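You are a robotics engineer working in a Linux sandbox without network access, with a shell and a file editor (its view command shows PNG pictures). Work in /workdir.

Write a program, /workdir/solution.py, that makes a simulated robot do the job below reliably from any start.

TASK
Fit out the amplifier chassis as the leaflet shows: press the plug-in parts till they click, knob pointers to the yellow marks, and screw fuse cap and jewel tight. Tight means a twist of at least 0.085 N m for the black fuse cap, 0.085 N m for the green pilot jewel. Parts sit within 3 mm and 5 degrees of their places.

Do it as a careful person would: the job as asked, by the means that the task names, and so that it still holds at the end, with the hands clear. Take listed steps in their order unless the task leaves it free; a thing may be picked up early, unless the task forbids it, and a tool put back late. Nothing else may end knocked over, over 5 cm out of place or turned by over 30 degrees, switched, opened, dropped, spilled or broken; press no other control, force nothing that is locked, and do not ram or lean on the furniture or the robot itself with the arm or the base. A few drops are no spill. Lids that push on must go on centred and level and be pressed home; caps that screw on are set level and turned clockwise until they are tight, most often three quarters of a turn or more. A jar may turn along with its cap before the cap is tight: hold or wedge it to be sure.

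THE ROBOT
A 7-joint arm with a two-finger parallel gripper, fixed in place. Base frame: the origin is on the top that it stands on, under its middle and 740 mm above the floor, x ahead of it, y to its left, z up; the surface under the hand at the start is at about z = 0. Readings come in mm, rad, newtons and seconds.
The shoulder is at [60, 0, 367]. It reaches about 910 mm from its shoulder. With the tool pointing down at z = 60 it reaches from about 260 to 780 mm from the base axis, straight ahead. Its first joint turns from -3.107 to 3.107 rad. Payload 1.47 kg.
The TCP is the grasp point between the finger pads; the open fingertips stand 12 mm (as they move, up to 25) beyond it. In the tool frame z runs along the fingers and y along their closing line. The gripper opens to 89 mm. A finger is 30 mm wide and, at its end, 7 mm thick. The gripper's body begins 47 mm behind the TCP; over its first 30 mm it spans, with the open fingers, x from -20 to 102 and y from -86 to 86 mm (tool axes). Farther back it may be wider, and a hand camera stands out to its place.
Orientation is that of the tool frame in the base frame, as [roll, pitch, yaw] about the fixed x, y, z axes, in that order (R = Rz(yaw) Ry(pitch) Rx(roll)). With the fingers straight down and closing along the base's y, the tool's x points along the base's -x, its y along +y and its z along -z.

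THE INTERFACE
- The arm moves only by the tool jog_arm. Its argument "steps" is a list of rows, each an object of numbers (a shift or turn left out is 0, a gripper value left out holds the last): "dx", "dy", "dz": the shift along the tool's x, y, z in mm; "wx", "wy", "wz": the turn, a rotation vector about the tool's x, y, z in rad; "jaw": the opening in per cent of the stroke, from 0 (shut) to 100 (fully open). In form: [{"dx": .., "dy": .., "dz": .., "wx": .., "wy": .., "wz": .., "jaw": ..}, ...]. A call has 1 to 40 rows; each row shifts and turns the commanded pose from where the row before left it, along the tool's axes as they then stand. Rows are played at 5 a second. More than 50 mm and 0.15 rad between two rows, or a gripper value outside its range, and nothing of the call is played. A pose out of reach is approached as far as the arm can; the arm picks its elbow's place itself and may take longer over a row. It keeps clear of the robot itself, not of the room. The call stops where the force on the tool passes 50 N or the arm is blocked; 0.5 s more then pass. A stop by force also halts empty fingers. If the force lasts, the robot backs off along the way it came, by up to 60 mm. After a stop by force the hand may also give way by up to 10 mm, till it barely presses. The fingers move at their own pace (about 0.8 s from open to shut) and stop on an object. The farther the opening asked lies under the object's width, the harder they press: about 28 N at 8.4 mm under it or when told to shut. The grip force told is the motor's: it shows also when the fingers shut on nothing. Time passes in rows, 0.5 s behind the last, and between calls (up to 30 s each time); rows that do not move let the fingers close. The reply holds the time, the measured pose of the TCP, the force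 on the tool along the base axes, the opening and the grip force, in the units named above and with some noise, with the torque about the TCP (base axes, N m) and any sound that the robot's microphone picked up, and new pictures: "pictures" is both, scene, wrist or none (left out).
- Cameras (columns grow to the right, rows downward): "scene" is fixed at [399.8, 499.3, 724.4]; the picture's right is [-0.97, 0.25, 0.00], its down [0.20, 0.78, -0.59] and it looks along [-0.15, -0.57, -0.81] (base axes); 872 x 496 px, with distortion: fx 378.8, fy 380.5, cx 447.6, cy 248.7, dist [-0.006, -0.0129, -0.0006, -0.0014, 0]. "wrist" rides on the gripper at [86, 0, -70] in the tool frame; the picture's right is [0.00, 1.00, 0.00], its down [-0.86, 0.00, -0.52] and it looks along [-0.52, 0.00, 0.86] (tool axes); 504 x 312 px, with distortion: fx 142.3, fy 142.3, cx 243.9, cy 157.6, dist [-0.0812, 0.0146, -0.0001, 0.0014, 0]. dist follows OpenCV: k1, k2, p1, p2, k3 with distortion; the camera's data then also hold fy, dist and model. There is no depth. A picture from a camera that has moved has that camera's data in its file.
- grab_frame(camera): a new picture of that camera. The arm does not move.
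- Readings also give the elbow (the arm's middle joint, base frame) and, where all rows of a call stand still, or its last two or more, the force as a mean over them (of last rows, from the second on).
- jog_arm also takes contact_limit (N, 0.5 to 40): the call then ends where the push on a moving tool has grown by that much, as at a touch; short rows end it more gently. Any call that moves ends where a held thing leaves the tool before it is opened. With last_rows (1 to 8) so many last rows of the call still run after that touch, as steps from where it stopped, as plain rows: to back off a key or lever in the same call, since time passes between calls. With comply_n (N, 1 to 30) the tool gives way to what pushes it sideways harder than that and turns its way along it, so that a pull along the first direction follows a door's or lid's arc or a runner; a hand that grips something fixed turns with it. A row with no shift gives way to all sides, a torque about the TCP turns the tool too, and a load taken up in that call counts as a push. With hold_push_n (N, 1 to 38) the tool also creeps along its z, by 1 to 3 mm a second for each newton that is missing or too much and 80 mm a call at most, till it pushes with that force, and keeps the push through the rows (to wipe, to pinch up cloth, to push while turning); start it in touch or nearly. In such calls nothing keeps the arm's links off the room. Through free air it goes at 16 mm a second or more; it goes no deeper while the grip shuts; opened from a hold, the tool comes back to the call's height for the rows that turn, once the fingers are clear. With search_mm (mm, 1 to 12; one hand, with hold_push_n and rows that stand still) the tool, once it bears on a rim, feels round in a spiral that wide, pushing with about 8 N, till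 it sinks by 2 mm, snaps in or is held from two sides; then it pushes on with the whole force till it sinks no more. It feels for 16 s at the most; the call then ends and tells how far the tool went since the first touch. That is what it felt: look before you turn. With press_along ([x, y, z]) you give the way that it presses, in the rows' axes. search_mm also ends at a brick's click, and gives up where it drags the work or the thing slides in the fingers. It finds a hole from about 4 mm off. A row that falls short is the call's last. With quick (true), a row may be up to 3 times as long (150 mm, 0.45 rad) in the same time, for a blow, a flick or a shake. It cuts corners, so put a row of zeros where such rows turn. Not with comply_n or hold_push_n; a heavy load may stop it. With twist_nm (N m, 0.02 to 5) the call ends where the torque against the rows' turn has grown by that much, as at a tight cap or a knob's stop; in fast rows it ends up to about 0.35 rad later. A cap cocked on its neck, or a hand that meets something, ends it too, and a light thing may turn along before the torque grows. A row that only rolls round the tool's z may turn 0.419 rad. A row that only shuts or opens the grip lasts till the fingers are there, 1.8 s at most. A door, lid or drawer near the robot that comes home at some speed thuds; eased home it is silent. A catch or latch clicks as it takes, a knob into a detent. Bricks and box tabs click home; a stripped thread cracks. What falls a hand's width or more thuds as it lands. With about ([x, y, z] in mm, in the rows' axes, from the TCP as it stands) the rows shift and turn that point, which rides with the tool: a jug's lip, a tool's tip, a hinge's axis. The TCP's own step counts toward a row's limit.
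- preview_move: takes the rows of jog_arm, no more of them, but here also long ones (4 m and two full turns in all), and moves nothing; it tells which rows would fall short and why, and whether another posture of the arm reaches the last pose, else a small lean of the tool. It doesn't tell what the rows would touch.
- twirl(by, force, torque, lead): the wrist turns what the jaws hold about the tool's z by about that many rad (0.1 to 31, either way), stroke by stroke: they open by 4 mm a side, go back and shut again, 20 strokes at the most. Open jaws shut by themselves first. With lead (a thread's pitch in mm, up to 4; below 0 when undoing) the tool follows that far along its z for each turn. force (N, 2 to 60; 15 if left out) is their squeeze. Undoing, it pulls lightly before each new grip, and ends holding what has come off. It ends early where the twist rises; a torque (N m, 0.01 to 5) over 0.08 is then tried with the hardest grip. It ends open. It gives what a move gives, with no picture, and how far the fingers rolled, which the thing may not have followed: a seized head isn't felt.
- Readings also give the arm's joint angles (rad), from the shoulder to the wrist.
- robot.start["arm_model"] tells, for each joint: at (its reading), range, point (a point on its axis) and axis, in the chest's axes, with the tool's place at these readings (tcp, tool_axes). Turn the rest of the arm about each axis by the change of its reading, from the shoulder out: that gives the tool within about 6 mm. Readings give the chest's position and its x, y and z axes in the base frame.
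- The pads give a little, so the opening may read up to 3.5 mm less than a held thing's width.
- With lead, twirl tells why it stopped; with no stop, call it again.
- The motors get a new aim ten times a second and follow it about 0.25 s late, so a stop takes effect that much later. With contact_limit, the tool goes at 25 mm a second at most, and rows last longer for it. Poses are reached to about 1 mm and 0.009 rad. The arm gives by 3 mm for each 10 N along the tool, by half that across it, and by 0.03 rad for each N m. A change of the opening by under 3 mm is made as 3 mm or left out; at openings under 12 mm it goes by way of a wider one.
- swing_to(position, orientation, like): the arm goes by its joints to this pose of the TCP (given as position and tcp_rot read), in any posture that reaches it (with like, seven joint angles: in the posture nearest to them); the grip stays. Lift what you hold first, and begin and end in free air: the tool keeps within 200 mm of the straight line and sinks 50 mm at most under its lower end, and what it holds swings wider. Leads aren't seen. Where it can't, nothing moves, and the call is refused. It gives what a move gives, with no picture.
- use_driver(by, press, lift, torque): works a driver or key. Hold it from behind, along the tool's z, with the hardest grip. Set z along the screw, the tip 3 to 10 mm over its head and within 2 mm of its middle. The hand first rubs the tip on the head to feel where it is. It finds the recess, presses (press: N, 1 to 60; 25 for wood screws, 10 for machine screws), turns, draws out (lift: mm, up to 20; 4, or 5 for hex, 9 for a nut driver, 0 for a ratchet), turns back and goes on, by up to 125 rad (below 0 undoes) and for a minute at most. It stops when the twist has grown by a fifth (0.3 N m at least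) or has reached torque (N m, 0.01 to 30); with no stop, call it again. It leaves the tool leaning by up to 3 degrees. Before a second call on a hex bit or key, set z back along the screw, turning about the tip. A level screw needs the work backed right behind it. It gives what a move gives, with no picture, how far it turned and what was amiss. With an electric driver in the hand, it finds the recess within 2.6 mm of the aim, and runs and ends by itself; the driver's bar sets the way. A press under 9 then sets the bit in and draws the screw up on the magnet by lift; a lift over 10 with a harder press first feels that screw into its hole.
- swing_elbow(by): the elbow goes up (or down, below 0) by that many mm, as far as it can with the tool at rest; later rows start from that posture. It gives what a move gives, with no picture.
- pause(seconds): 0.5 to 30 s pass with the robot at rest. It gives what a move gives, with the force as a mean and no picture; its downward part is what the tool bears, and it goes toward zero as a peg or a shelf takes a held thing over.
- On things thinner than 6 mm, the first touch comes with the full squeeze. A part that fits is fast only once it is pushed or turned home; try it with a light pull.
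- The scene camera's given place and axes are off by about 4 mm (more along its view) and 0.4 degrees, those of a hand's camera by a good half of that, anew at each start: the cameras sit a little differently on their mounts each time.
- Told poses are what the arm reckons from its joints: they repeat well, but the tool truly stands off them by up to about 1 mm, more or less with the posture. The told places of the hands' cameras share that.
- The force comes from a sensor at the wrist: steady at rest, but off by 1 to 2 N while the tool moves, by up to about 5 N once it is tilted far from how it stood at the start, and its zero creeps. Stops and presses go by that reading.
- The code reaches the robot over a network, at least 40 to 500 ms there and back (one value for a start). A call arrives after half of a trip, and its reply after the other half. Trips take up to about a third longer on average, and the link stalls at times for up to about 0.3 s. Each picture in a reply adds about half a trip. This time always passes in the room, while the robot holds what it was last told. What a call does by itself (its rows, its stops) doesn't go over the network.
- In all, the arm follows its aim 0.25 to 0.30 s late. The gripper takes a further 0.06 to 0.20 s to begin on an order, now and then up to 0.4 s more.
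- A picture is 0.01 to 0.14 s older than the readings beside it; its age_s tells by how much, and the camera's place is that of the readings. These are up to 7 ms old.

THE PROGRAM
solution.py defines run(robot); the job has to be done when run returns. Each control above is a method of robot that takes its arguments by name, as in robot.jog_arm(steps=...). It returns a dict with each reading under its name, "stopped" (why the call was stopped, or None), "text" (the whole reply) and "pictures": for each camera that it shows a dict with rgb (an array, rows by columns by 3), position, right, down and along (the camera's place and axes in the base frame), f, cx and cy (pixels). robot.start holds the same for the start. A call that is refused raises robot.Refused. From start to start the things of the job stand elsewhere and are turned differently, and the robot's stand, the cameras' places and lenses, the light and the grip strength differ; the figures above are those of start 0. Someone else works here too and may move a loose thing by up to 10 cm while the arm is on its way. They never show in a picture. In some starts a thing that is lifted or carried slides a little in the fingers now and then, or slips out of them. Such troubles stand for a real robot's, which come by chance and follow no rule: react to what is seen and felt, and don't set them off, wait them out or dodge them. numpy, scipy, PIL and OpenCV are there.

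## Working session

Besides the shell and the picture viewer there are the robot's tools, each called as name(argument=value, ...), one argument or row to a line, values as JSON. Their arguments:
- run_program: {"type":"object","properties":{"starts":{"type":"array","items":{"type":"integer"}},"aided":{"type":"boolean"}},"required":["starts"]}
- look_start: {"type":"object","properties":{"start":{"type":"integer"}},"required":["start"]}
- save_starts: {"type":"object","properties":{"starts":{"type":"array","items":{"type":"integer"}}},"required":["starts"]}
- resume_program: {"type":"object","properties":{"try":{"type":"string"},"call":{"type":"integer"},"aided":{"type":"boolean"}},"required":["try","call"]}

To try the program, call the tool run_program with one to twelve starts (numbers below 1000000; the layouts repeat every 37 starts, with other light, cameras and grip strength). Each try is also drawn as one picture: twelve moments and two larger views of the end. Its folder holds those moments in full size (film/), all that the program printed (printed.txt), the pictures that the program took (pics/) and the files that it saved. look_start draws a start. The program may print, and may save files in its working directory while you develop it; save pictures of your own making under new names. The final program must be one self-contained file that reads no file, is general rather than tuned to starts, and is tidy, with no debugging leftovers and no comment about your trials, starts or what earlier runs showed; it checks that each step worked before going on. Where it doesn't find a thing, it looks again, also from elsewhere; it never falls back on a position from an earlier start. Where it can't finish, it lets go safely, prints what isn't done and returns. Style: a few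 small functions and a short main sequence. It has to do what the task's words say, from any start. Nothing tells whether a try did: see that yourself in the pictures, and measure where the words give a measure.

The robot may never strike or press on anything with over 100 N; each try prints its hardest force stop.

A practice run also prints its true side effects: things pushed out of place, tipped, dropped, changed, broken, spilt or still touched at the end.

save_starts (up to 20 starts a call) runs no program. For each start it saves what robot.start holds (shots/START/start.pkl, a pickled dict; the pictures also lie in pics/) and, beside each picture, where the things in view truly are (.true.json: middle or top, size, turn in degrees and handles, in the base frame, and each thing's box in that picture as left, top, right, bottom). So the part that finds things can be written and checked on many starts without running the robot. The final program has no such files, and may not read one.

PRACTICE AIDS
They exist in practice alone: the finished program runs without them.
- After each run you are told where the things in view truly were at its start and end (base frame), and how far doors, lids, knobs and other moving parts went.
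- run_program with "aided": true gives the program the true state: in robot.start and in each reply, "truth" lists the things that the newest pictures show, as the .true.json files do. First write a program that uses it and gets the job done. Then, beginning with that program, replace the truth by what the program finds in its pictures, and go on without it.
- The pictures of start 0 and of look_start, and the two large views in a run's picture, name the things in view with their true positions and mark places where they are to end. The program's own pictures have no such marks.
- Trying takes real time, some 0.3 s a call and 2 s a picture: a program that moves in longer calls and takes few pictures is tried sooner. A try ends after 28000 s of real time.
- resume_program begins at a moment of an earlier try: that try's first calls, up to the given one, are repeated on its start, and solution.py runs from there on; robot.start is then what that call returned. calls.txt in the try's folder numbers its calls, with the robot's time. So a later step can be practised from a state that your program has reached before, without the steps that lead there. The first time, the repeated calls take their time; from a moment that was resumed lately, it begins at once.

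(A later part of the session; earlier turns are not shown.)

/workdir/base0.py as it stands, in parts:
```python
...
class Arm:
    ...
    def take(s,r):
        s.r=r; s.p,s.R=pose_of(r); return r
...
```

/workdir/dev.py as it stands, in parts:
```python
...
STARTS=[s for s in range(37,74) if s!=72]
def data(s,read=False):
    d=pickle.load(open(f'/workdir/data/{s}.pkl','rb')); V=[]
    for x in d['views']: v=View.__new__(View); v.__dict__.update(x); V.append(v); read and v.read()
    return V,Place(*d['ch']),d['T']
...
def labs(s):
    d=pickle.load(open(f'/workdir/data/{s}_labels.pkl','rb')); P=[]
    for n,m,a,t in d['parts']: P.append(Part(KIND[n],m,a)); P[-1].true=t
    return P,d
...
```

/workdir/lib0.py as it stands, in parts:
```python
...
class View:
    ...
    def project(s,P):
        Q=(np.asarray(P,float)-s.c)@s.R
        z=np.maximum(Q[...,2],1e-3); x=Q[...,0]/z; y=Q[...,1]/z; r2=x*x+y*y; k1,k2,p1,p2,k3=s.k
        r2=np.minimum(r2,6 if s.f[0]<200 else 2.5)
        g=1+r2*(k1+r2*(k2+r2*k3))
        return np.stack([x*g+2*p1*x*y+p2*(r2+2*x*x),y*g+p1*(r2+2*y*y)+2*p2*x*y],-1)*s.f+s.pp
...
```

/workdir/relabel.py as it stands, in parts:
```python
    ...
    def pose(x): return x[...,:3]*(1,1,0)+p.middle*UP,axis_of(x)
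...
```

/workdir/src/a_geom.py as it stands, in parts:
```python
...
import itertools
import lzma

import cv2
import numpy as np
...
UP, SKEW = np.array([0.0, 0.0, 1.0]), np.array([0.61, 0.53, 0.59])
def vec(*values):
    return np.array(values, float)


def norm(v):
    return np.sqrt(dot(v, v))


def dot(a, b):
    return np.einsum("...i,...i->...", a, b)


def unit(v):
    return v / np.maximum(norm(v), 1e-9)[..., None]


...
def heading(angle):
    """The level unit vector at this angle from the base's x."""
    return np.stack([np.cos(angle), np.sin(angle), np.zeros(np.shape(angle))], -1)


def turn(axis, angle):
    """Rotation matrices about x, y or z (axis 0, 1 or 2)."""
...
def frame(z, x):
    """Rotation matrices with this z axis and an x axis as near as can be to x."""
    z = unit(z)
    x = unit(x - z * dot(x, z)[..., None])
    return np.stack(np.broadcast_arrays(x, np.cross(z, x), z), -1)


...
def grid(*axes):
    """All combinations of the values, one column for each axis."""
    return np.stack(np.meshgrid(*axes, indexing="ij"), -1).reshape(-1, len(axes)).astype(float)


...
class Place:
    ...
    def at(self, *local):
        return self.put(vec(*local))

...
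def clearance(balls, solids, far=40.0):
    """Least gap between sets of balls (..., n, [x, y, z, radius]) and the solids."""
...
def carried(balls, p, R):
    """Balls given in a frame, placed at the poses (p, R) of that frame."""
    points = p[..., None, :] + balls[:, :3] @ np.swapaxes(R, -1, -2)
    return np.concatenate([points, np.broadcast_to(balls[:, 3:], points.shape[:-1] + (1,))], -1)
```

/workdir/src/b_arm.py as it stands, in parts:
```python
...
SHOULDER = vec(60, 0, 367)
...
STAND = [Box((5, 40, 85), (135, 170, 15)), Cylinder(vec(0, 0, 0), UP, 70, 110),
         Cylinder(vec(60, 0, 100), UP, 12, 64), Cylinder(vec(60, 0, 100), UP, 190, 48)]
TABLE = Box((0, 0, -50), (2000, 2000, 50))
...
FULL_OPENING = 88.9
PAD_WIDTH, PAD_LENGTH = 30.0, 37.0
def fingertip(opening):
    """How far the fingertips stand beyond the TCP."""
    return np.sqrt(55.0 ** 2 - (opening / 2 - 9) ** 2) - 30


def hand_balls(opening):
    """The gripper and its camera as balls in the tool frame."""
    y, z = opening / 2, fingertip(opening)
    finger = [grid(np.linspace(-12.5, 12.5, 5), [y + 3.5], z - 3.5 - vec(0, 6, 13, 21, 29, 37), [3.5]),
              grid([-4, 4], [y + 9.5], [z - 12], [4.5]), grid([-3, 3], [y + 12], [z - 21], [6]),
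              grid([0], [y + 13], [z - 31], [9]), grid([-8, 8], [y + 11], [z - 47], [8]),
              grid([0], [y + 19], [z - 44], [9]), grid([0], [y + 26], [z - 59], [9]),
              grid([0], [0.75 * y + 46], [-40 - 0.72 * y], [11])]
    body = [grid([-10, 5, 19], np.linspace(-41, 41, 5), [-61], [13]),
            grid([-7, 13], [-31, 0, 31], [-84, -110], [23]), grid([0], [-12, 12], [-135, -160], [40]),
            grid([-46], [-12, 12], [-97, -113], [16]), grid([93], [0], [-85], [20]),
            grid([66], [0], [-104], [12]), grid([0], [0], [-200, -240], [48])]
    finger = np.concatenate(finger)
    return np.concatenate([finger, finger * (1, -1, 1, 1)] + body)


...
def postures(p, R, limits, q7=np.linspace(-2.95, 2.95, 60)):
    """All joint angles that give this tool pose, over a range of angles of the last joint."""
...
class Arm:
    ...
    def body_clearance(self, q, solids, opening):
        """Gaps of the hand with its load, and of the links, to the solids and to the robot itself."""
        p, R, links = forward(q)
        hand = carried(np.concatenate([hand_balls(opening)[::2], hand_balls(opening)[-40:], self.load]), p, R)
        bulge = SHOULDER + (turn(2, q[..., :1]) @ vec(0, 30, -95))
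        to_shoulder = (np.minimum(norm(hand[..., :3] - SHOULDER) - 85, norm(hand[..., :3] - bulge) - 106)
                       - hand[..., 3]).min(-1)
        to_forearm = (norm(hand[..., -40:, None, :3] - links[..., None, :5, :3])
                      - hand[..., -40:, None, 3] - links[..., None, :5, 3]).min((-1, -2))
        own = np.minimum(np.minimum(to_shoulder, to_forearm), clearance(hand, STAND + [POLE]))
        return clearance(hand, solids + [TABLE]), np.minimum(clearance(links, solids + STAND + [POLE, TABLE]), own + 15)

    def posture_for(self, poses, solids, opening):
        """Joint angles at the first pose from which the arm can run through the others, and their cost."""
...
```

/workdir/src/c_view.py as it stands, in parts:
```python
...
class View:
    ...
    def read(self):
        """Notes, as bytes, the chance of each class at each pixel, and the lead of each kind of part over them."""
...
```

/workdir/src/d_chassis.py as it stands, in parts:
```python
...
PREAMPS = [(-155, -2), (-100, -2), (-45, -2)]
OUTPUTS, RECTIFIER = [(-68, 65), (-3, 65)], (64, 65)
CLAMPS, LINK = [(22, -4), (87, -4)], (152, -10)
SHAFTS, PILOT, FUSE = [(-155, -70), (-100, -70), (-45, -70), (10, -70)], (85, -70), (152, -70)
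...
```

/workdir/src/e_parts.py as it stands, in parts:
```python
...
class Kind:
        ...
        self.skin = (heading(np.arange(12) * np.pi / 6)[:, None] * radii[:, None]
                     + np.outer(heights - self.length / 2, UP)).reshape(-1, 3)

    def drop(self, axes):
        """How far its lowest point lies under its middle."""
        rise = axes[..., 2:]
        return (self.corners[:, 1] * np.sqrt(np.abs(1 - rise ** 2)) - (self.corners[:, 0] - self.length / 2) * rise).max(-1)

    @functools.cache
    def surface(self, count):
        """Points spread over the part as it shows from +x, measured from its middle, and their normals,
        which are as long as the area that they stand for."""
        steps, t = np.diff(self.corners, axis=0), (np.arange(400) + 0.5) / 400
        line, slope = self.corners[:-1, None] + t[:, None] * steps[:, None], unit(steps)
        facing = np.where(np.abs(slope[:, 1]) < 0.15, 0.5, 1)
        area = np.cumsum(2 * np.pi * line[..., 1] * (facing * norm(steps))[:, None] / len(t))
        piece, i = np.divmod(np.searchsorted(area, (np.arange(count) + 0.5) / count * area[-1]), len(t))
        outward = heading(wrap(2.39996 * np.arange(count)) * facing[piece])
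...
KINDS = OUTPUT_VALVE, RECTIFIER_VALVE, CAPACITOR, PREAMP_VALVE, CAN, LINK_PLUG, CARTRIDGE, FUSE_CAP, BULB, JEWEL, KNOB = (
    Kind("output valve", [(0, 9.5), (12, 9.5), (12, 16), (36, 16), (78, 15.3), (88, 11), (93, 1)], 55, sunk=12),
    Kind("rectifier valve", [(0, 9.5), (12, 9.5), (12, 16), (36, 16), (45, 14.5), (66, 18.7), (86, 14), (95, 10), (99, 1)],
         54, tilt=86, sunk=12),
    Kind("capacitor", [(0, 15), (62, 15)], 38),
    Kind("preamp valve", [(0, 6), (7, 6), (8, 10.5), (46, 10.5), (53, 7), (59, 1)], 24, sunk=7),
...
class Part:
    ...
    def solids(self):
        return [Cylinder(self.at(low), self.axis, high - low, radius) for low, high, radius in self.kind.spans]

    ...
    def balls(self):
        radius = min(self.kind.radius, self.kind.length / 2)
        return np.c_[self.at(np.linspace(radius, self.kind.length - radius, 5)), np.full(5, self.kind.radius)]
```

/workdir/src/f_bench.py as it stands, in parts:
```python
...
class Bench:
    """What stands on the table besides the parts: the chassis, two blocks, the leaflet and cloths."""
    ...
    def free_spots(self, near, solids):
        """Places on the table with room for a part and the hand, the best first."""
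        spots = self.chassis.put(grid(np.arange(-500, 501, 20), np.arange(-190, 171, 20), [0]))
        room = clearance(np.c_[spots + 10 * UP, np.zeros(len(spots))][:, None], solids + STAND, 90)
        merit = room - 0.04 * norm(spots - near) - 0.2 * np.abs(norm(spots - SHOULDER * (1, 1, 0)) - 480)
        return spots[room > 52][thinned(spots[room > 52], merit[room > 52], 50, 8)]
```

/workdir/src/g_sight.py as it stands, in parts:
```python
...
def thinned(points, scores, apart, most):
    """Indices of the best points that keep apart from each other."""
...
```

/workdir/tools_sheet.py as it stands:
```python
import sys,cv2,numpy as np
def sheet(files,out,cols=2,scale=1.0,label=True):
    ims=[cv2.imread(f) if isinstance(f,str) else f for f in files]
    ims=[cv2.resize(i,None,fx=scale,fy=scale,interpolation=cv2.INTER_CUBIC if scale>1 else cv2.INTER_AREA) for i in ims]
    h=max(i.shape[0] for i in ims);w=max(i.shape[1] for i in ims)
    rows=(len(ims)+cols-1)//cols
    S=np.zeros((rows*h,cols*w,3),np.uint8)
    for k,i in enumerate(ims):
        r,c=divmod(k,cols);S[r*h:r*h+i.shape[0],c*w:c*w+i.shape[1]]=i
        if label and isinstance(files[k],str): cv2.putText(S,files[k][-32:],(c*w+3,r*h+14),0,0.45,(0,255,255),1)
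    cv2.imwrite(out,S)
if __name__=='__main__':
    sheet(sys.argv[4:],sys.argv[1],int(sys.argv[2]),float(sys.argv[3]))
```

```bash
cd /workdir; mkdir -p old/src4; cp src/[a-h]_*.py old/src4/
python3 - <<'E'
import re
s=open('src/a_geom.py').read()
s=s.replace("import lzma\n","import lzma\nfrom types import SimpleNamespace\n")
open('src/a_geom.py','w').write(s)
s=open('src/b_arm.py').read()
s=s.replace('''    body = [grid([-10, 5, 19], np.linspace(-41, 41, 5), [-61], [13]),
            grid([-7, 13], [-31, 0, 31], [-84, -110], [23]), grid([0], [-12, 12], [-135, -160], [40]),''','''    body = [grid([-7, 6, 19], np.linspace(-41, 41, 5), [-61], [13]), grid([3, 13], [-31, 0, 31], [-84], [23]),
            grid([-7, 13], [-31, 0, 31], [-106], [23]), grid([0], [-12, 12], [-135, -160], [40]),''')
s=s.replace("def hand_balls(opening):","@functools.cache\ndef hand_balls(opening):")
open('src/b_arm.py','w').write(s)
E
cat > src/h_plan.py <<'E'

# ---------------------------------------------------------------- choosing holds

TRANSIT = 165.0
ROLLS = np.arange(24) * np.pi / 12


class Hold(SimpleNamespace):
    """Poses p, R of the tool in the frame of a part of some kind whose foot is at the origin and whose axis is z.
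    width is what the jaws will find, opening theirs on the way in, and risk tells how poor each hold is."""

    def __getitem__(self, index):
        return Hold(**{name: value[index] if np.ndim(value) else value for name, value in vars(self).items()})

    def on(self, foot, axes):
        """The tool's poses for a part with this foot and these axes."""
        return foot + dot(axes, self.p[..., None, :]), axes @ self.R

    def load(self):
        """The held part as balls in the tool frame."""
        return carried(Part(self.kind, UP * self.kind.length / 2).balls(), -self.p @ self.R, self.R.T)

    def gap(self, p, R, solids):
        """Clearance of the hand at these poses, shut or open, and on its way straight up."""
        gap = np.full(len(p), 12.0)
        for opening, rise in [(round(np.min(self.width)), 0)] + [(self.opening, rise) for rise in (0, 15, 35, 65)]:
            live = gap > 1
            gap[live] = np.minimum(gap[live], clearance(carried(hand_balls(opening), p[live] + rise * UP, R[live]), solids, 12))
        return gap

    def clear_of_part(self):
        own = Part(self.kind, UP * self.kind.length / 2).solids()
        return self[clearance(carried(hand_balls(self.opening), self.p, self.R), own) > 2]


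def holds_across(kind, leans, shifts, heights, margin):
    """Holds that close across the part's axis. The fingers lean from it, with the camera on the upper side if
    the lean is positive, and their tips stand at a shift from it and a height over the foot."""
    lean, shift, height = grid(np.radians(leans), shifts, heights).T
    tips, R = np.c_[shift, 0 * shift, height], turn(1, np.pi + lean)
    levels = np.arange(0.25, kind.length, 0.5)
    radii = np.interp(levels, *kind.corners.T)
    points = np.outer(levels, UP) + vec(0, 0.55, -0.55)[:, None, None] * np.outer(radii, (1, 0, 0))
    x, _, z = np.moveaxis((points - tips[:, None, None]) @ R[:, None], -1, 0)
    inset = np.minimum(PAD_WIDTH / 2 - np.abs(x), np.minimum(-z, z + PAD_LENGTH))
    widest = ((inset > -2) * radii * vec(1, 0.83, 0.83)[:, None]).max((1, 2))
    touch = (inset[:, 0] > 1.5) & (radii > widest[:, None] - 0.9)
    risk = 12 / (touch.sum(1) + 4) + 0.25 * np.maximum(8 - (inset[:, 0] * touch).max(1), 0) + 0.13 * (12 - margin)
    risk += 0.015 * np.abs(touch @ (levels - kind.length / 2)) / np.maximum(touch.sum(1), 1)
    holds = Hold(kind=kind, opening=2 * kind.radius + margin, p=tips - fingertip(2 * widest)[:, None] * R[:, :, 2], R=R,
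                 width=2 * widest, risk=risk, shift=shift, height=height)
    return holds[touch.any(1) & (widest > 0.72 * kind.radius)].clear_of_part()


def holds_endwise(kind, margin):
    """Holds from end to end, askew by up to 24 degrees."""
    ends = kind.corners[[1, -2], 1]
    flip, skew, shift, depth = grid([0, np.pi], np.radians(np.arange(-24, 25, 3)), np.arange(-9, 10, 1.5),
                                    np.arange(4 - 0.8 * ends.min(), kind.radius, 3)).T
    R = frame(vec(-1, 0, 0), vec(0, 1, 0)) @ turn(2, flip + skew)
    width = kind.length * np.cos(skew) + ends.sum() * np.abs(np.sin(skew))
    p = UP * kind.length / 2 + shift[:, None] * R[:, :, 0] + (depth - fingertip(width))[:, None] * R[:, :, 2]
    inset = np.minimum(depth + 0.8 * ends.min(), PAD_WIDTH / 2 - np.abs(shift) - kind.length / 2 * np.abs(np.sin(skew)))
    risk = 1 + 0.25 * np.maximum(8 - inset, 0) + 2 * np.abs(skew) + 0.1 * (14 - margin)
    holds = Hold(kind=kind, opening=min(kind.length + margin, FULL_OPENING), p=p, R=R, width=width, risk=risk)
    return holds[(inset > 1.5) & (width < holds.opening - 5)]


@functools.cache
def fitting_holds(kind, lean):
    """Sets of holds from above, or with this lean, in which a part can be fitted."""
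    sets = [holds_across(kind, [lean], np.arange(-7.5, 8, 2.5), kind.grip + vec(0, 2, 4, 6), margin) for margin in (12, 6)]
    for holds in sets:
        holds.risk += 0.12 * np.abs(holds.shift) + 0.1 * (holds.height - kind.grip)
    return sets


@functools.cache
def moving_holds(kind, upright):
    """Sets of holds in which a part can be put down, upright or lying. Each tells the tilt at which it is let go,
    from which it settles, and the height of its foot then."""
    leans = np.outer([1, -1], [0, 15, 25, 33, 40, 47, 54, 62, 75, 90, 105, 120, 130, 140, 150]).ravel()
    sets = [holds_across(kind, leans, np.arange(-12.5, 13, 2.5), np.linspace(-4, kind.length + 4, 15), margin)
            for margin in (12, 6)] + [holds_endwise(kind, margin) for margin in (14, 8) if not upright]
    slack = max(np.arctan2(kind.corners[1, 1], kind.length / 2) - 0.38, 0) if upright else 0.35
    for holds in (sets := [holds for holds in sets if len(holds.p)]):
        options = []
        for off in slack * np.linspace(-1, 1, 9):
            for tilt in [off] if upright else [kind.tilt + off, -kind.tilt - off]:
                axes = turn(1, tilt)
                foot = UP * (kind.drop(axes[:, 2]) - axes[2, 2] * kind.length / 2)
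                p, R = holds.on(foot, axes)
                gap = clearance(carried(hand_balls(holds.opening), p, R), [TABLE])
                fall = np.clip(2.5 - gap, 0, 12 * slack)
                risk = strain(R, gap + fall + 1) / 2 + 0.3 * fall + 1.5 * abs(off)
                options.append([risk, 0 * risk + tilt, foot[2] + fall])
        options = np.array(options)
        risk, holds.tilt, holds.rest = np.take_along_axis(options, options[:, :1].argmin(0)[None], 0)[0]
        holds.risk += risk
    return [holds[holds.risk < 5] for holds in sets if (holds.risk < 5).any()]


def strain(R, gap):
    """How risky a pose of the hand is, by its tilt and its clearance."""
    return np.where((gap > 1.2) & (R[..., 2, 2] < -0.33), 1.5 * (1 + R[..., 2, 2]) ** 2 + 4 / (np.maximum(gap, 0) + 0.5), np.inf)


def descent(p, R, load):
    """The poses by which the hand comes down to a pose from where it and its load clear everything."""
    lowest = carried(np.r_[hand_balls(0), load], p, R) @ vec(0, 0, 1, -1)
    return [(p + UP * max(TRANSIT - lowest.min(), 40) * share, R) for share in (1, 0.5, 0)]


def pickups(arm, part, sets, solids, whim):
    """Yields ways to take a part where it is, about the safest first: risk, hold and the tool's pose."""
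    axes, found = frame(part.axis, UP + SKEW / 1000) @ turn(2, ROLLS), []
    for holds in sets:
        p, R = holds.on(part.at(0), axes[:, None])
        rolls, index = np.nonzero((R[..., 2, 2] < -0.33) & (np.abs(R[..., 2, 1]) < 0.2))
        p, R = p[rolls, index], R[rolls, index]
        risk = holds.risk[index] + strain(R, holds.gap(p, R, solids + [TABLE])) + 5 * np.abs(R[:, 2, 1])
        found += [(risk[i], holds[index[i]], p[i], R[i]) for i in thinned(R.reshape(-1, 9), -risk, 0.15, 30) if risk[i] < 8]
    for risk, hold, p, R in sorted(found, key=lambda way: way[0] + whim()):
        if arm.posture_for(descent(p, R, hold.load()), solids, hold.opening)[0] is not None:
            yield risk, hold, p, R


def placements(arm, hold, feet, axes, solids):
    """Of some poses of a held part, the indices of those that the hand can give it, best first."""
    p, R = hold.on(feet, axes)
    risk = strain(R, hold.gap(p, R, solids + [TABLE]))
    for i in np.flatnonzero(risk < np.inf):
        risk[i] += arm.posture_for(descent(p[i], R[i], hold.load()), solids, hold.opening)[1] / 3
    return [i for i in risk.argsort() if risk[i] < np.inf]


def set_downs(arm, hold, spots, solids):
    """Yields, for each spot where it can be done, the part as it will rest there, and the tool's pose."""
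    kind, axes = hold.kind, turn(2, ROLLS[::2]) @ turn(1, hold.tilt)
    for spot in spots:
        feet = spot + UP * hold.rest - axes[..., 2] * (1, 1, 0) * kind.length / 2
        for i in placements(arm, hold, feet, axes, solids)[:1]:
            axis = UP if abs(hold.tilt) < 1 else unit(axes[i, :, 2] * (1, 1, 0)) * np.sin(kind.tilt) + UP * np.cos(kind.tilt)
            yield Part(kind, spot + UP * kind.drop(axis), axis), *hold.on(feet[i], axes[i])


def plan_move(arm, part, upright, spots, solids, whim):
    """The safest way to put a part down at a free spot, upright or so that it can be stood up next.
    Gives the risk, the hold, the tool's poses for taking and for putting down, and the part as it will be."""
    for risk, hold, *take in itertools.islice(pickups(arm, part, moving_holds(part.kind, upright), solids, whim), 5):
        for goal, *put in itertools.islice(set_downs(arm, hold, spots, solids), 3):
            sequel = 0 if upright else plan_move(arm, goal, True, spots, solids, whim)[0]
            if sequel < np.inf:
                return max(risk, sequel), hold, take, put, goal
    return (np.inf,)


def plan_fit(arm, part, foot, solids, whim):
    """The safest way to take an upright part such that it can be set with its foot at this point:
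    the hold and the tool's pose, or None."""
    for lean in (0, -14, 14, -22, 22, -30, 30):
        sets = fitting_holds(part.kind, lean)
        if len(placements(arm, sets[0][np.argmin(sets[0].risk - sets[0].height)], foot, turn(2, ROLLS[::2]), solids)) > 1:
            for _, hold, *take in itertools.islice(pickups(arm, part, sets, solids, whim), 6):
                if placements(arm, hold, foot, turn(2, ROLLS), solids):
                    return hold, take
    return None
E
cat > pl1.py <<'E'
from dev import *
class R0: start=pickle.load(open(sorted(glob.glob('shots/*/start.pkl'))[0],'rb'))
arm=Arm(R0)
def world(s):
    f=f'data/{s}_bench.pk'
    if not os.path.exists(f):
        V,ch,T=data(s); V=V[1:2]+[v for v in V[2:] if abs(v.p[2]-245)<=26]
        for v in V: v.read()
        pickle.dump(Bench(V,ch),open(f,'wb'))
    return pickle.load(open(f,'rb')),labs(s)[0]
def desc(h,R): return ('end' if abs(h.R[2,1])>.8 else f'l{np.degrees(np.arccos(-h.R[2,2])):.0f}')+f't{np.degrees(np.arccos(-R[2,2])):.0f}r{np.degrees(h.tilt):.0f}'
SEATS={OUTPUT_VALVE:(OUTPUTS,53.5),RECTIFIER_VALVE:([RECTIFIER],53.5),CAPACITOR:(CLAMPS,51.6),PREAMP_VALVE:(PREAMPS,52.4),CAN:(PREAMPS,51.1),LINK_PLUG:([LINK],52.5),CARTRIDGE:([FUSE],51.5),FUSE_CAP:([FUSE],60),BULB:([PILOT],52.1),JEWEL:([PILOT],57),KNOB:(SHAFTS,54.1)}
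if __name__=='__main__':
  for s in (STARTS[int(sys.argv[1])::2] if len(sys.argv)==2 else map(int,sys.argv[2:])):
    b,P=world(s); out=[]; t0=time.time(); done=[]; whim=lambda:0
    for k in KINDS:
        for p,xy in zip(sorted([p for p in P if p.kind is k],key=lambda p:-p.axis[2]),SEATS[k][0]):
            foot=b.chassis.at(*xy,SEATS[k][1])
            P.remove(p); solids=b.solids+b.sockets+[c for x in P+done for c in x.solids()]; near=solids+STAND
            done.append(Part(k,foot+UP*k.length/2))
            if p.axis[2]>.98:
                p.axis=UP; w=plan_fit(arm,p,foot,near,whim)
                if w:
                    h=w[0]
                    if h.R[2,2]>-.99 or abs(h.shift)>3: out.append(f'{k.name[:8]}:L{np.degrees(np.arcsin(h.R[2,0])):.0f}s{h.shift}')
                    continue
                out.append(f'NOFIT')
            spots=b.free_spots(p.middle,solids); a=plan_move(arm,p,True,spots,near,whim); c=plan_move(arm,p,False,spots,near,whim) if a[0]>4 else (np.inf,)
            if a[0]>4 or out[-1:]==['NOFIT']: out.append(f'{k.name[:6]}{np.degrees(np.arccos(p.axis[2])):.0f}:'+'/'.join(f'{x[0]:.1f}'+(desc(x[1],x[2][1]) if x[0]<99 else '') for x in (a,c)))
            if a[0]<99 and not plan_fit(arm,a[4],foot,near,whim): out.append('NOFIT2'+k.name)
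    print(s,f'{time.time()-t0:.0f}s',*out,flush=True)
E
export OMP_NUM_THREADS=1 OPENBLAS_NUM_THREADS=1; timeout 550 python3 pl1.py 0 37 39 47 41 50; tail -3 /tmp/b32.log
```

```text
37 31s preamp v:L-0s-5.0 preamp90:inf/inf screen90:inf/1.7l105t15r-90 screen91:5.4l54t37r2/1.5l90t1r-90 fuse:L-0s-5.0 knob180:inf/3.2l130t50r114
39 16s preamp90:inf/2.4l90t0r-90 preamp90:inf/inf screen122:inf/1.6l120t2r-95
47 26s preamp90:inf/2.4l90t0r90 screen90:inf/1.5endt15r-90 NOFIT fuse0:1.3l0t0r0/inf NOFIT2fuse NOFIT2fuse cap jewel:L-14s0.0
41 24s preamp90:inf/2.4endt0r-90 preamp90:inf/inf screen90:inf/1.7l130t40r-90 fuse:L-14s0.0 fuse c180:inf/3.2l130t50r110 pilot bu:L-14s7.5
50 21s preamp90:inf/2.4l90t0r-90 screen91:inf/1.5l90t1r-90 fuse:L-14s0.0 pilot bu:L-14s7.5 jewel:L-14s0.0 knob180:inf/3.2l130t50r114
16913 weights
7000 303 [0.252 0.   ] [0.324 0.   ] [87 64 90 60 60 57 67 82 57 65 85 36 79 45 74 61]
14000 599 [0.256 0.   ] [0.381 0.   ] [87 63 89 61 53 60 52 85 52 68 84 29 82 44 68 51]/workdir/src/h_plan.py:96: RuntimeWarning: invalid value encountered in multiply
  options.append([risk, 0 * risk + tilt, foot[2] + fall])
```

```bash
cd /workdir; sed -i 's/options.append(\[risk, 0 \* risk + tilt, foot\[2\] + fall\])/options.append([risk, 0 * fall + tilt, foot[2] + fall])/' src/h_plan.py
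cat > pl4.py <<'E'
from pl1 import *
for s in map(int,sys.argv[1:]):
    b,P=world(s)
    for p in P:
        if p.kind is PREAMP_VALVE and p.axis[2]<.9:
            others=[c for x in P if x is not p for c in x.solids()]; solids=b.solids+b.sockets+others+STAND
            print(s,'at',b.chassis.take(p.middle),'ax',p.axis@b.chassis.R,'base',p.middle,'blk',b.blocks[0].take(p.middle), 'gap',-190-b.chassis.take(b.blocks[0].at(85,0,0))[0])
            axes=frame(p.axis,UP+SKEW/1000)@turn(2,ROLLS)
            for h in moving_holds(p.kind,False):
                q,R=h.on(p.at(0),axes[:,None]); m=(R[...,2,2]<-.33)&(abs(R[...,2,1])<.2); q,R=q[m],R[m]
                if len(q): print('   ',len(h.p),h.opening,[round(h.gap(q,R,x+[TABLE]).max(),1) for x in (solids,b.body+b.slabs,b.body[:1]+b.slabs,others)])
E
export OMP_NUM_THREADS=1 OPENBLAS_NUM_THREADS=1; python3 pl4.py 37 39 41
cat > pl5.py <<'E'
from pl1 import *
b,P=world(47); foot=b.chassis.at(*FUSE,51.5); solids=b.solids+b.sockets+STAND
for lean in (-14,14,-22,22,-30,30,-38,38):
    h=fitting_holds(CARTRIDGE,lean)[0]; h=h[np.argmin(h.risk-h.height)]
    p,R=h.on(foot,turn(2,ROLLS[::2])); g=h.gap(p,R,solids); print(lean,h.height,h.shift,g.round())
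    print('   ',np.array([[arm.body_clearance(postures(*x,arm.limits),solids,h.opening)[1].max(initial=-99) for x in descent(a,c,h.load())] for a,c in zip(p,R)]).T.round())
E
python3 pl5.py
```

```text
37 at [-401.25  259.32   11.  ] ax [0.69 0.72 0.  ] base [832.8  122.85  11.  ] blk [-85.83 212.14  11.  ] gap 37.82215989996155
    2503 33.0 [np.float64(9.3), np.float64(9.7), np.float64(9.7), np.float64(9.7)]
    2430 27.0 [np.float64(9.3), np.float64(9.3), np.float64(9.3), np.float64(9.3)]
    846 73.0 [np.float64(-17.6), np.float64(7.8), np.float64(7.8), np.float64(7.8)]
    846 67.0 [np.float64(-17.6), np.float64(7.8), np.float64(7.8), np.float64(7.8)]
39 at [-430.27  187.75   11.  ] ax [0.76 0.65 0.  ] base [754.8  108.85  11.  ] blk [-120.72  166.17   11.  ] gap 34.88274103906306
    2503 33.0 [np.float64(9.7), np.float64(9.7), np.float64(9.7), np.float64(9.7)]
    2430 27.0 [np.float64(9.3), np.float64(9.3), np.float64(9.3), np.float64(9.3)]
    846 73.0 [np.float64(7.8), np.float64(7.8), np.float64(7.8), np.float64(7.8)]
    846 67.0 [np.float64(7.8), np.float64(7.8), np.float64(7.8), np.float64(7.8)]
39 at [-206.98   44.68   11.  ] ax [-0.01 -1.    0.  ] base [495.8   51.85  11.  ] blk [102.86  23.55  11.  ] gap 34.88274103906306
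    2503 33.0 [np.float64(-15.2), np.float64(-13.7), np.float64(-13.7), np.float64(9.7)]
    2430 27.0 [np.float64(-15.2), np.float64(-13.7), np.float64(-13.7), np.float64(9.3)]
    846 73.0 [np.float64(0.7), np.float64(0.7), np.float64(0.7), np.float64(7.8)]
    846 67.0 [np.float64(0.7), np.float64(0.7), np.float64(0.7), np.float64(7.8)]
41 at [-304.68  162.9    11.  ] ax [-1.  0.  0.] base [430.8  584.85  11.  ] blk [  5.32 142.14  11.  ] gap 35.025501584558896
    2503 33.0 [np.float64(-0.3), np.float64(-0.3), np.float64(-0.3), np.float64(6.9)]
    2430 27.0 [np.float64(-0.3), np.float64(-0.3), np.float64(-0.3), np.float64(7.0)]
    846 73.0 [np.float64(7.4), np.float64(7.4), np.float64(7.4), np.float64(7.8)]
    846 67.0 [np.float64(7.4), np.float64(7.4), np.float64(7.4), np.float64(7.8)]
41 at [-206.72   62.86   11.  ] ax [0.31 0.95 0.  ] base [330.8  486.85  11.  ] blk [103.3   42.12  11.  ] gap 35.025501584558896
    2503 33.0 [np.float64(-6.9), np.float64(-6.9), np.float64(-6.9), np.float64(7.6)]
    2430 27.0 [np.float64(-6.9), np.float64(-6.9), np.float64(-6.9), np.float64(7.6)]
    846 73.0 [np.float64(0.8), np.float64(0.8), np.float64(0.8), np.float64(7.8)]
    846 67.0 [np.float64(0.8), np.float64(0.8), np.float64(0.8), np.float64(7.8)]
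-14 27.5 0.0 [-38. -39. -20.  -5.  -3.   1.   6.   1.  -3.  -1.  -5. -19.]
    [[-90. -54. -42. -20.  -2.   7.  10.  10.   7.  -5. -22. -40.]
 [-99. -99. -48. -14.   3.   9.  10.  11.   9.   4. -13. -42.]
 [-99. -99. -99. -11.  12.  16.  21.  16.  12.   9.  -8. -72.]]
14 27.5 0.0 [-21. -23.  -3.  -1.  -5. -19. -38. -39. -20.  -5.  -3.   1.]
    [[-25. -26.  -4.  -6. -18. -40. -51. -51. -42. -22.  -7.  -1.]
 [-34. -35.  -7.   1. -13. -44. -99. -99. -99. -14.  -1.  -5.]
 [-11. -12.  10.   8.  -8. -72. -99. -99. -99. -10.  13.  12.]]
-22 27.5 7.5 [-51. -51. -26.  -5.   0.  -2.  -1.  -2.   0.  -1.  -5. -24.]
    [[-99. -99. -48. -16.   0.  16.  21.  22.  16.  -3. -22. -45.]
 [-99. -99. -99. -14.   9.  16.  20.  21.  16.  11. -13. -46.]
 [-99. -99. -39.  -5.  10.  10.  14.  10.  10.   8.  -3. -36.]]
22 27.5 -7.5 [-12. -13.   0.  -1.  -5. -24. -51. -51. -26.  -5.   0.  -2.]
    [[-22. -23.  -5.  -4. -13. -45. -99. -99. -48. -22.  -5.  -3.]
 [-25. -26.  -5.   6. -13. -47. -99. -99. -99. -14.   4.  -3.]
 [ -8.  -9.   9.   8.  -3. -36. -99. -99. -39.  -5.  12.  10.]]
-30 27.5 7.5 [-65. -67. -29.  -7.  -4.  -1.   0.  -1.  -4.  -2.  -6. -26.]
    [[-99. -99. -47. -15.   7.  30.  38.  39.  31.   4. -21. -44.]
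 [-99. -99. -48.  -9.  20.  30.  37.  38.  31.  22.  -7. -44.]
 [-99. -99. -34.   8.  11.  11.  15.  11.  11.   8.   3. -39.]]
30 27.5 -7.5 [  0.  -1.  -4.  -2.  -6. -26. -65. -67. -28.  -7.  -4.  -1.]
    [[-10. -10.   0.   3. -13. -44. -99. -99. -47. -22.   1.   1.]
 [ -8.  -8.   3.  14.  -9. -44. -99. -99. -48. -11.  13.   4.]
 [  4.   4.  13.   8.   5. -41. -99. -99. -34.   4.  13.  11.]]
-38 27.5 7.5 [-70. -74. -29.  -7.   1.   1. -14.   1.   1.  -3. -12. -26.]
    [[-99. -99. -46. -13.  15.  40.  40.  40.  40.  11. -19. -42.]
 [-99. -99. -38.  -1.  29.  40.  40.  40.  40.  31.   1. -34.]
 [-67. -71. -22.   8.  13.  12.  17.  12.  13.   8.   3. -36.]]
38 27.5 -7.5 [  1.   1.   1.  -3.  -5. -26. -70. -74. -29.  -7.   1.   1.]
    [[  7.   7.  10.  10. -13. -38. -99. -99. -40. -21.   8.  11.]
 [ 11.  11.  15.  20.  -1. -35. -99. -99. -38.  -4.  20.  15.]
 [ 17.  12.  13.   8.   7. -35. -67. -71. -22.   4.  13.  12.]]
```

```bash
cd /workdir; cat > t5.py <<'E'
from dev import *
V,ch,T=data(47); c=ch.at(*FUSE,70); print(c)
V=sorted(V,key=lambda v:norm(v.p-c))[:6]; ims=[]
for v in V:
    im=cv2.resize(v.rgb[...,::-1],None,fx=1.3,fy=1.3,interpolation=cv2.INTER_CUBIC)
    for z in (70,100):
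        P=np.array([[140,y,z] for y in range(-130,211,10)],float); px=(v.project(P)+.5)*1.3-.5
        cv2.polylines(im,[np.int32(px*16)],False,(0,255,0),1,cv2.LINE_AA,4)
    P=vec(60,0,112)+64*heading(np.arange(40)*np.pi/20); cv2.polylines(im,[np.int32(((v.project(P)+.5)*1.3-.5)*16)],True,(0,0,255),1,cv2.LINE_AA,4)
    ims.append(im); print(v.p)
cv2.imwrite('v/a.png',np.vstack([np.hstack(ims[:2]),np.hstack(ims[2:4])]))
E
python3 t5.py
```

```text
[160.49  29.25  70.  ]
[173.04  51.57 186.19]
[232.98  80.44 234.17]
[ 125.8  -115.47  207.2 ]
[237.69 130.93 234.51]
[295.53 -59.81 221.13]
[ 114.67 -114.61  234.56]
```

View /workdir/v/a.png

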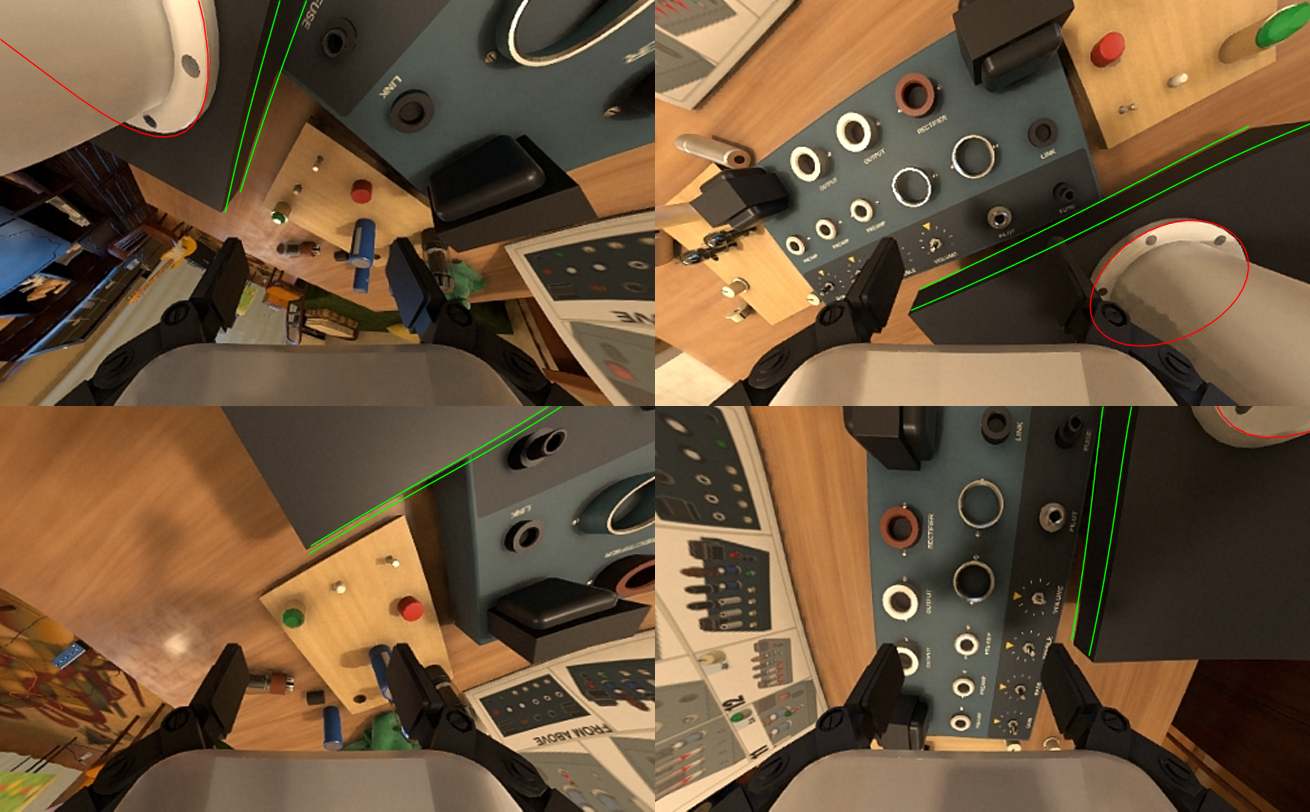

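```bash
cd /workdir; python3 - <<'E'
s=open('src/b_arm.py').read()
s=s.replace("np.linspace(-12.5, 12.5, 5)","np.linspace(-11.5, 11.5, 5)").replace("SHOULDER) - 85, norm(hand[..., :3] - bulge) - 106)","SHOULDER) - 89, norm(hand[..., :3] - bulge) - 110)")
open('src/b_arm.py','w').write(s)
s=open('src/h_plan.py').read()
a=s.index('    def gap(self'); b=s.index('    def clear_of_part')
s=s[:a]+'''    def gap(self, p, R, solids):
        """Clearance of the hand at these poses, shut or open, and on its way down to them."""
        gap, (top, above, _) = np.full(len(p), 12.0), descent(p)
        path = [p + (above - p) * share for share in (0, 0.35, 1)] + [above + (top - above) * share for share in (0.25, 0.5)]
        for opening, at in [(round(np.min(self.width)), p)] + [(self.opening, at) for at in path]:
            live = gap > 1
            gap[live] = np.minimum(gap[live], clearance(carried(hand_balls(opening), at[live], R[live]), solids, 12))
        return gap

    def reach(self, arm, p, R, solids):
        """The posture in which to begin the way down to a pose, and its cost."""
        return arm.posture_for([(at, R) for at in descent(p)], solids, self.opening)

'''+s[b:]
a=s.index('def descent('); b=s.index('def pickups')
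s=s[:a]+'''def descent(p):
    """The points by which the TCP comes down to p: one in easy reach over everything, one right above p, and p."""
    outward = (p - SHOULDER) * (1, 1, 0)
    easier = np.clip(np.clip(norm(outward), 190, 680) - norm(outward), -80, 50)
    return p + UP * (TRANSIT - p[..., 2:]) + unit(outward) * easier[..., None], p + 45 * UP, p


'''+s[b:]
s=s.replace("TRANSIT = 165.0","TRANSIT = 235.0")
s=s.replace("arm.posture_for(descent(p, R, hold.load()), solids, hold.opening)[0] is not None","hold.reach(arm, p, R, solids)[0] is not None")
s=s.replace("arm.posture_for(descent(p[i], R[i], hold.load()), solids, hold.opening)[1] / 3","hold.reach(arm, p[i], R[i], solids)[1] / 3")
s=s.replace("np.radians(np.arange(-24, 25, 3)), np.arange(-9, 10, 1.5),","np.radians(np.arange(-24, 25, 2)), np.arange(-9, 10),")
a=s.index('def plan_fit')
s=s[:a]+'''def plan_fit(arm, part, foot, solids, whim):
    """The safest way to take an upright part such that it can be set with its foot at this point:
    the hold and the tool's pose, or None."""
    for lean in (0, -14, 14, -22, 22, -30, 30):
        sets = []
        for holds in fitting_holds(part.kind, lean):
            p, R = holds.on(foot, turn(2, ROLLS[::2, None]))
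            risk = strain(R, holds.gap(p.reshape(-1, 3), R.reshape(-1, 3, 3), solids).reshape(len(p), -1))
            for row, i in enumerate(risk.argmin(1)):
                if risk[row, i] < np.inf and holds.reach(arm, p[row, i], R[row, i], solids)[0] is None:
                    risk[row] = np.inf
            sets.append(Hold(**vars(holds) | {"risk": holds.risk + np.sort(risk, 0)[:2].mean(0)}))
        for _, hold, *take in itertools.islice(pickups(arm, part, sets, solids, whim), 4):
            if placements(arm, hold, foot, turn(2, ROLLS), solids):
                return hold, take
    return None
'''
open('src/h_plan.py','w').write(s)
E
export OMP_NUM_THREADS=1 OPENBLAS_NUM_THREADS=1; timeout 550 python3 pl1.py 0 37 39 47 41 50 38 55 61
```

```text
37 47s preamp v:L-0s-5.0 preamp90:inf/inf screen90:inf/1.7l105t15r-90 screen91:5.4l54t37r2/1.7l90t1r-90 fuse:L-0s5.0 pilot bu:L-0s7.5 knob180:inf/3.1l130t50r114
39 27s preamp90:inf/2.3l90t0r-90 preamp90:inf/3.3endt0r-90 screen122:inf/1.4l120t2r-95
47 33s preamp90:inf/2.3l90t0r90 screen90:inf/1.4endt15r-90 fuse:L-22s0.0
41 41s preamp90:inf/2.3endt0r-90 preamp90:inf/4.3endt0r-90 screen90:inf/1.7l130t40r-90 fuse:L-14s0.0 fuse c180:inf/3.1l140t40r-100 pilot bu:L-14s7.5
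50 41s preamp90:inf/2.3l90t0r-90 screen91:inf/1.4l90t1r-90 fuse:L-14s0.0 pilot bu:L-14s7.5 jewel:L-14s0.0 knob180:inf/3.1l130t50r114
38 30s preamp90:inf/2.8l90t0r-95 screen90:5.8l40t50r2/1.5endt0r-90 pilot bu:L-14s7.5 jewel:L-14s0.0
55 28s pilot bu:L-14s7.5 jewel:L-14s0.0 knob99:inf/inf
61 33s screen90:inf/1.4l90t0r-90 fuse:L-14s-7.5 pilot bu:L-14s7.5 jewel:L-14s0.0
```

```bash
cd /workdir; export OMP_NUM_THREADS=1 OPENBLAS_NUM_THREADS=1; (python3 pl1.py 0 40 42 43 44 45 46 48 49 51 52 53 54 56 57 58 59 60 62 63 64 65 66 67 68 69 70 71 73 > /tmp/pl1.log 2>&1 &)
cat > pl6.py <<'E'
from pl1 import *
s=int(sys.argv[1]); b,P=world(s)
for p in P:
    if p.kind.name.startswith(sys.argv[2]) and p.axis[2]<.9:
        others=[c for x in P if x is not p for c in x.solids()]; solids=b.solids+b.sockets+others+STAND
        print(s,'at',b.chassis.take(p.middle),'ax',p.axis@b.chassis.R,'base',p.middle,p.axis,'blk',[k.take(p.middle) for k in b.blocks])
        axes=frame(p.axis,UP+SKEW/1000)@turn(2,ROLLS)
        for h in moving_holds(p.kind,False):
            q,R=h.on(p.at(0),axes[:,None]); m=(R[...,2,2]<-.33)&(abs(R[...,2,1])<.2); q,R=q[m],R[m]
            if len(q): print('   ',len(h.p),h.opening,[float(round(h.gap(q,R,x+[TABLE]).max(),1)) for x in (solids,b.body+b.slabs,b.body[:1]+b.slabs,others,b.cloths,b.leaflet)])
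        print([(round(float(r),1),desc(h,R)) for r,h,q,R in itertools.islice(pickups(arm,p,moving_holds(p.kind,False),solids,lambda:0),8)],len(b.free_spots(p.middle,solids)))
E
python3 pl6.py 37 preamp; python3 pl6.py 55 knob; grep -h -A40 "jewel" runs/01[5-9]*/printed.txt runs/02[01]*/printed.txt 2>/dev/null | cut -c1-220 | head -70
```

```text
37 at [-401.25  259.32   11.  ] ax [0.69 0.72 0.  ] base [832.8  122.85  11.  ] [ 0.01 -1.    0.  ] blk [array([-85.83, 212.14,  11.  ]), array([-703.11,  214.21,   11.  ])]
    2534 33.0 [9.8, 10.3, 10.3, 10.3, 9.8, 10.3]
    2464 27.0 [9.8, 9.8, 9.8, 9.8, 9.8, 9.8]
    1986 73.0 [-17.8, 7.8, 7.8, 7.8, -17.8, 7.8]
    1986 67.0 [-17.8, 7.8, 7.8, 7.8, -17.8, 7.8]
[] 8
55 at [-211.68  -81.75   12.  ] ax [ 0.99 -0.04 -0.16] base [184.8  292.85  12.  ] [-0.08 -0.98 -0.16] blk [array([  96.47, -105.17,   12.  ]), array([-523.64, -105.17,   12.  ])]
    1992 40.0 [0.4, 0.4, 0.4, 11.8, 11.8, 11.8]
    1820 34.0 [0.4, 0.4, 0.4, 11.8, 11.8, 11.8]
    6650 33.0 [-4.5, -4.5, -4.5, 12.0, 12.0, 12.0]
    1862 27.0 [-5.4, -5.4, -5.4, 12.0, 12.0, 12.0]
[] 8
```

```bash
cd /workdir; grep -l twist_nm exp*.py; ls -d runs/0[01]*; f=$(grep -l "twist" runs/0[01]*/printed.txt | tail -1); echo $f; cut -c1-260 $f | tail -32; cat /tmp/pl1.log
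```

```text
exp6.py
runs/002_start1
runs/004_start6
runs/005_start6
runs/006_start6
runs/007_start6
runs/008_start6
runs/009_start6
runs/010_start0
runs/010_start35
runs/011_start0
runs/011_start1
runs/011_start10
runs/011_start11
runs/011_start2
runs/011_start3
runs/011_start4
runs/011_start5
runs/011_start6
runs/011_start7
runs/011_start8
runs/011_start9
runs/012_start6
runs/013_start6
runs/014_start6
runs/015_start5
runs/015_start6
runs/015_start7
runs/016_start6
runs/017_start6
runs/018_start6
runs/019_start6

40 51s preamp v:L-0s5.0 screen90:inf/1.6endt15r-90
```

```bash
cd /workdir; cat exp6.py; for r in 012 013 014 016 017 018 019; do echo == $r; head -c 300 runs/${r}_start6/printed.txt; done; ls runs/01[2-9]_start6
```

```text
def run(robot):
    x=X(robot); arm=x.arm; x.setup([311.1049, 176.1433, 4.7615],[0.1516, 0.9133, -0.0113, -0.0028, -0.0, -0.0034])
    R=frame(-UP,arm.R[:,0]); p=x.ch.at(85.7,-69.8,0)
    def top():
        arm.jaws(38); arm.line(p+UP*125,R); arm.jaws(0); arm.line(p+UP*100,R,step=1,contact_limit=2); arm.jog([{}]*4,hold_push_n=4); z=arm.p[2]-24.8
        arm.line(p+UP*125,R); arm.jaws(38); arm.line(p+UP*(z+24.6-18),R,rest=1); return z
    for batch in range(5):
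        print('top',round(top(),2)); out=[]
        for stroke in range(3):
            arm.jaws(10); arm.jog([{}]*3,hold_push_n=6+3*batch); z=arm.p[2]
            arm.jog([{'wz':.15}]*16,hold_push_n=6+3*batch,twist_nm=.12); r=arm.reply
            out.append(f"{arm.p[2]-z:.1f}/{arm.force[2]:.0f}/{r['ft_torque'][2]:.2f}"+r.get('heard','')+(r['stopped'] or '')[:40])
            arm.jaws(36); arm.line(vec(*p[:2],z),R)
        print(' '.join(out))
    print('top',round(top(),2)); arm.line(p+UP*140,R); v=x.shot(); cv2.imwrite('j.png',v.rgb[...,::-1])
== 012
chassis [311.1713, 176.1319, 4.7616] 72 [0.1924, 0.2675, 2.0526, -0.0032, -0.0004, -0.0035]
shut [ 52.8 -51.3 145.5] F [-0.1  0.1  0.1] T [-0.03, -0.03, 0.01] op 0.0 21.2  {'mean force': [-0.11, 0.12, 0.09], "joints allow a turn about the tool's z of": [4.014, -1.92]}
table no way over
deck z at zer== 013
chassis [311.1056, 176.1343, 4.7615] 72 [0.2547, 0.8736, 0.0011, -0.0031, -0.0007, -0.0035]
Traceback (most recent call last):
chassis [311.0116, 176.0675, 4.7616] 76 [0.0932, 0.8126, 0.011, -0.0034, -0.0004, -0.0046]
table 0.57
block 18.47
== out
grip [252.6  59.4  78.5] F [-0.1  0.   0.5] T [-0.01, -0.01, 0.0] op 30.7 26.4  {'mean force': [-0.15, 0.06, 0.48], "joints allow a turn about the tool's z of": [2.618, -5.236]}
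l== 016
chassis [311.1049, 176.1433, 4.7615] 72 [0.1516, 0.9133, -0.0113, -0.0028, -0.0, -0.0034]
== cap
grip [231.4 -14.3  74.4] F [-0.3 -0.2  0.5] T [0.01, -0.03, 0.0] op 30.1 27.2  
lift [231.6 -13.9  95. ] F [-0.1 -0.1 -0.5] T [0.01, -0.03, 0.0] op 30.1 27.9  
tcp over foot 56.671747731346585
touch [ 22== 017
['stopped', 'text', 'clock', 'position', 'tcp_rot', 'contact_force', 'mean force', 'ft_torque', 'opening', 'grasp_force', 'joint angles', 'elbow', "joints allow a turn about the tool's z of", 'the tool went since the first touch', 'chest position', 'chest axes', 'stopped in row 8', 'truth', 'picture== 018
top 88.8
-0.3/7/0.02 -0.8/7/0.02 -0.5/3/0.00
top 87.6
-0.7/9/0.01 -0.6/8/0.02 -0.6/6/0.01
top 86.6
-0.4/11/0.02 -0.3/0/-0.12stopped in row 13: the torque grew by th -1.0/1/-0.15stopped in row 3: the torque grew by the
top 85.8
-1.5/-0/-0.08stopped in row 3: the torque grew by the -2.6/-1/-0.05stoppe== 019
knob grip [-99.6 -69.8  88.1] F [ 1.2  0.  -0.5] T [0.01, -0.05, 0.0] op 21.1 28.0  
[1.745, -5.411]
pull [-99.6 -69.8  91.8] F [ 0.4 -0.4 -1.3] T [-0.03, -0.02, 0.0] op 21.1 28.2  
89.2/-0.02 89.2/-0.01 89.2/-0.01 89.0/-0.02 84.5/-0.02 84.4/-0.03 84.3/-0.03 84.5/-0.02 84.1/-0.04 84.2/-0.04 84.3/-0.runs/012_start6:
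calls.txt
film.png
log.pkl
printed.txt
solution.py

runs/013_start6:
calls.txt
film.png
printed.txt
solution.py

runs/014_start6:
calls.txt
film.png
log.pkl
printed.txt
solution.py

runs/015_start6:
calls.txt
film.png
printed.txt
solution.py
spy.pkl

runs/016_start6:
calls.txt
film.png
log.pkl
printed.txt
solution.py
spy.pkl

runs/017_start6:
calls.txt
film.png
printed.txt
solution.py
spy.pkl

runs/018_start6:
calls.txt
film.png
j.png
printed.txt
solution.py
spy.pkl

runs/019_start6:
calls.txt
film.png
printed.txt
solution.py
spy.pkl
```

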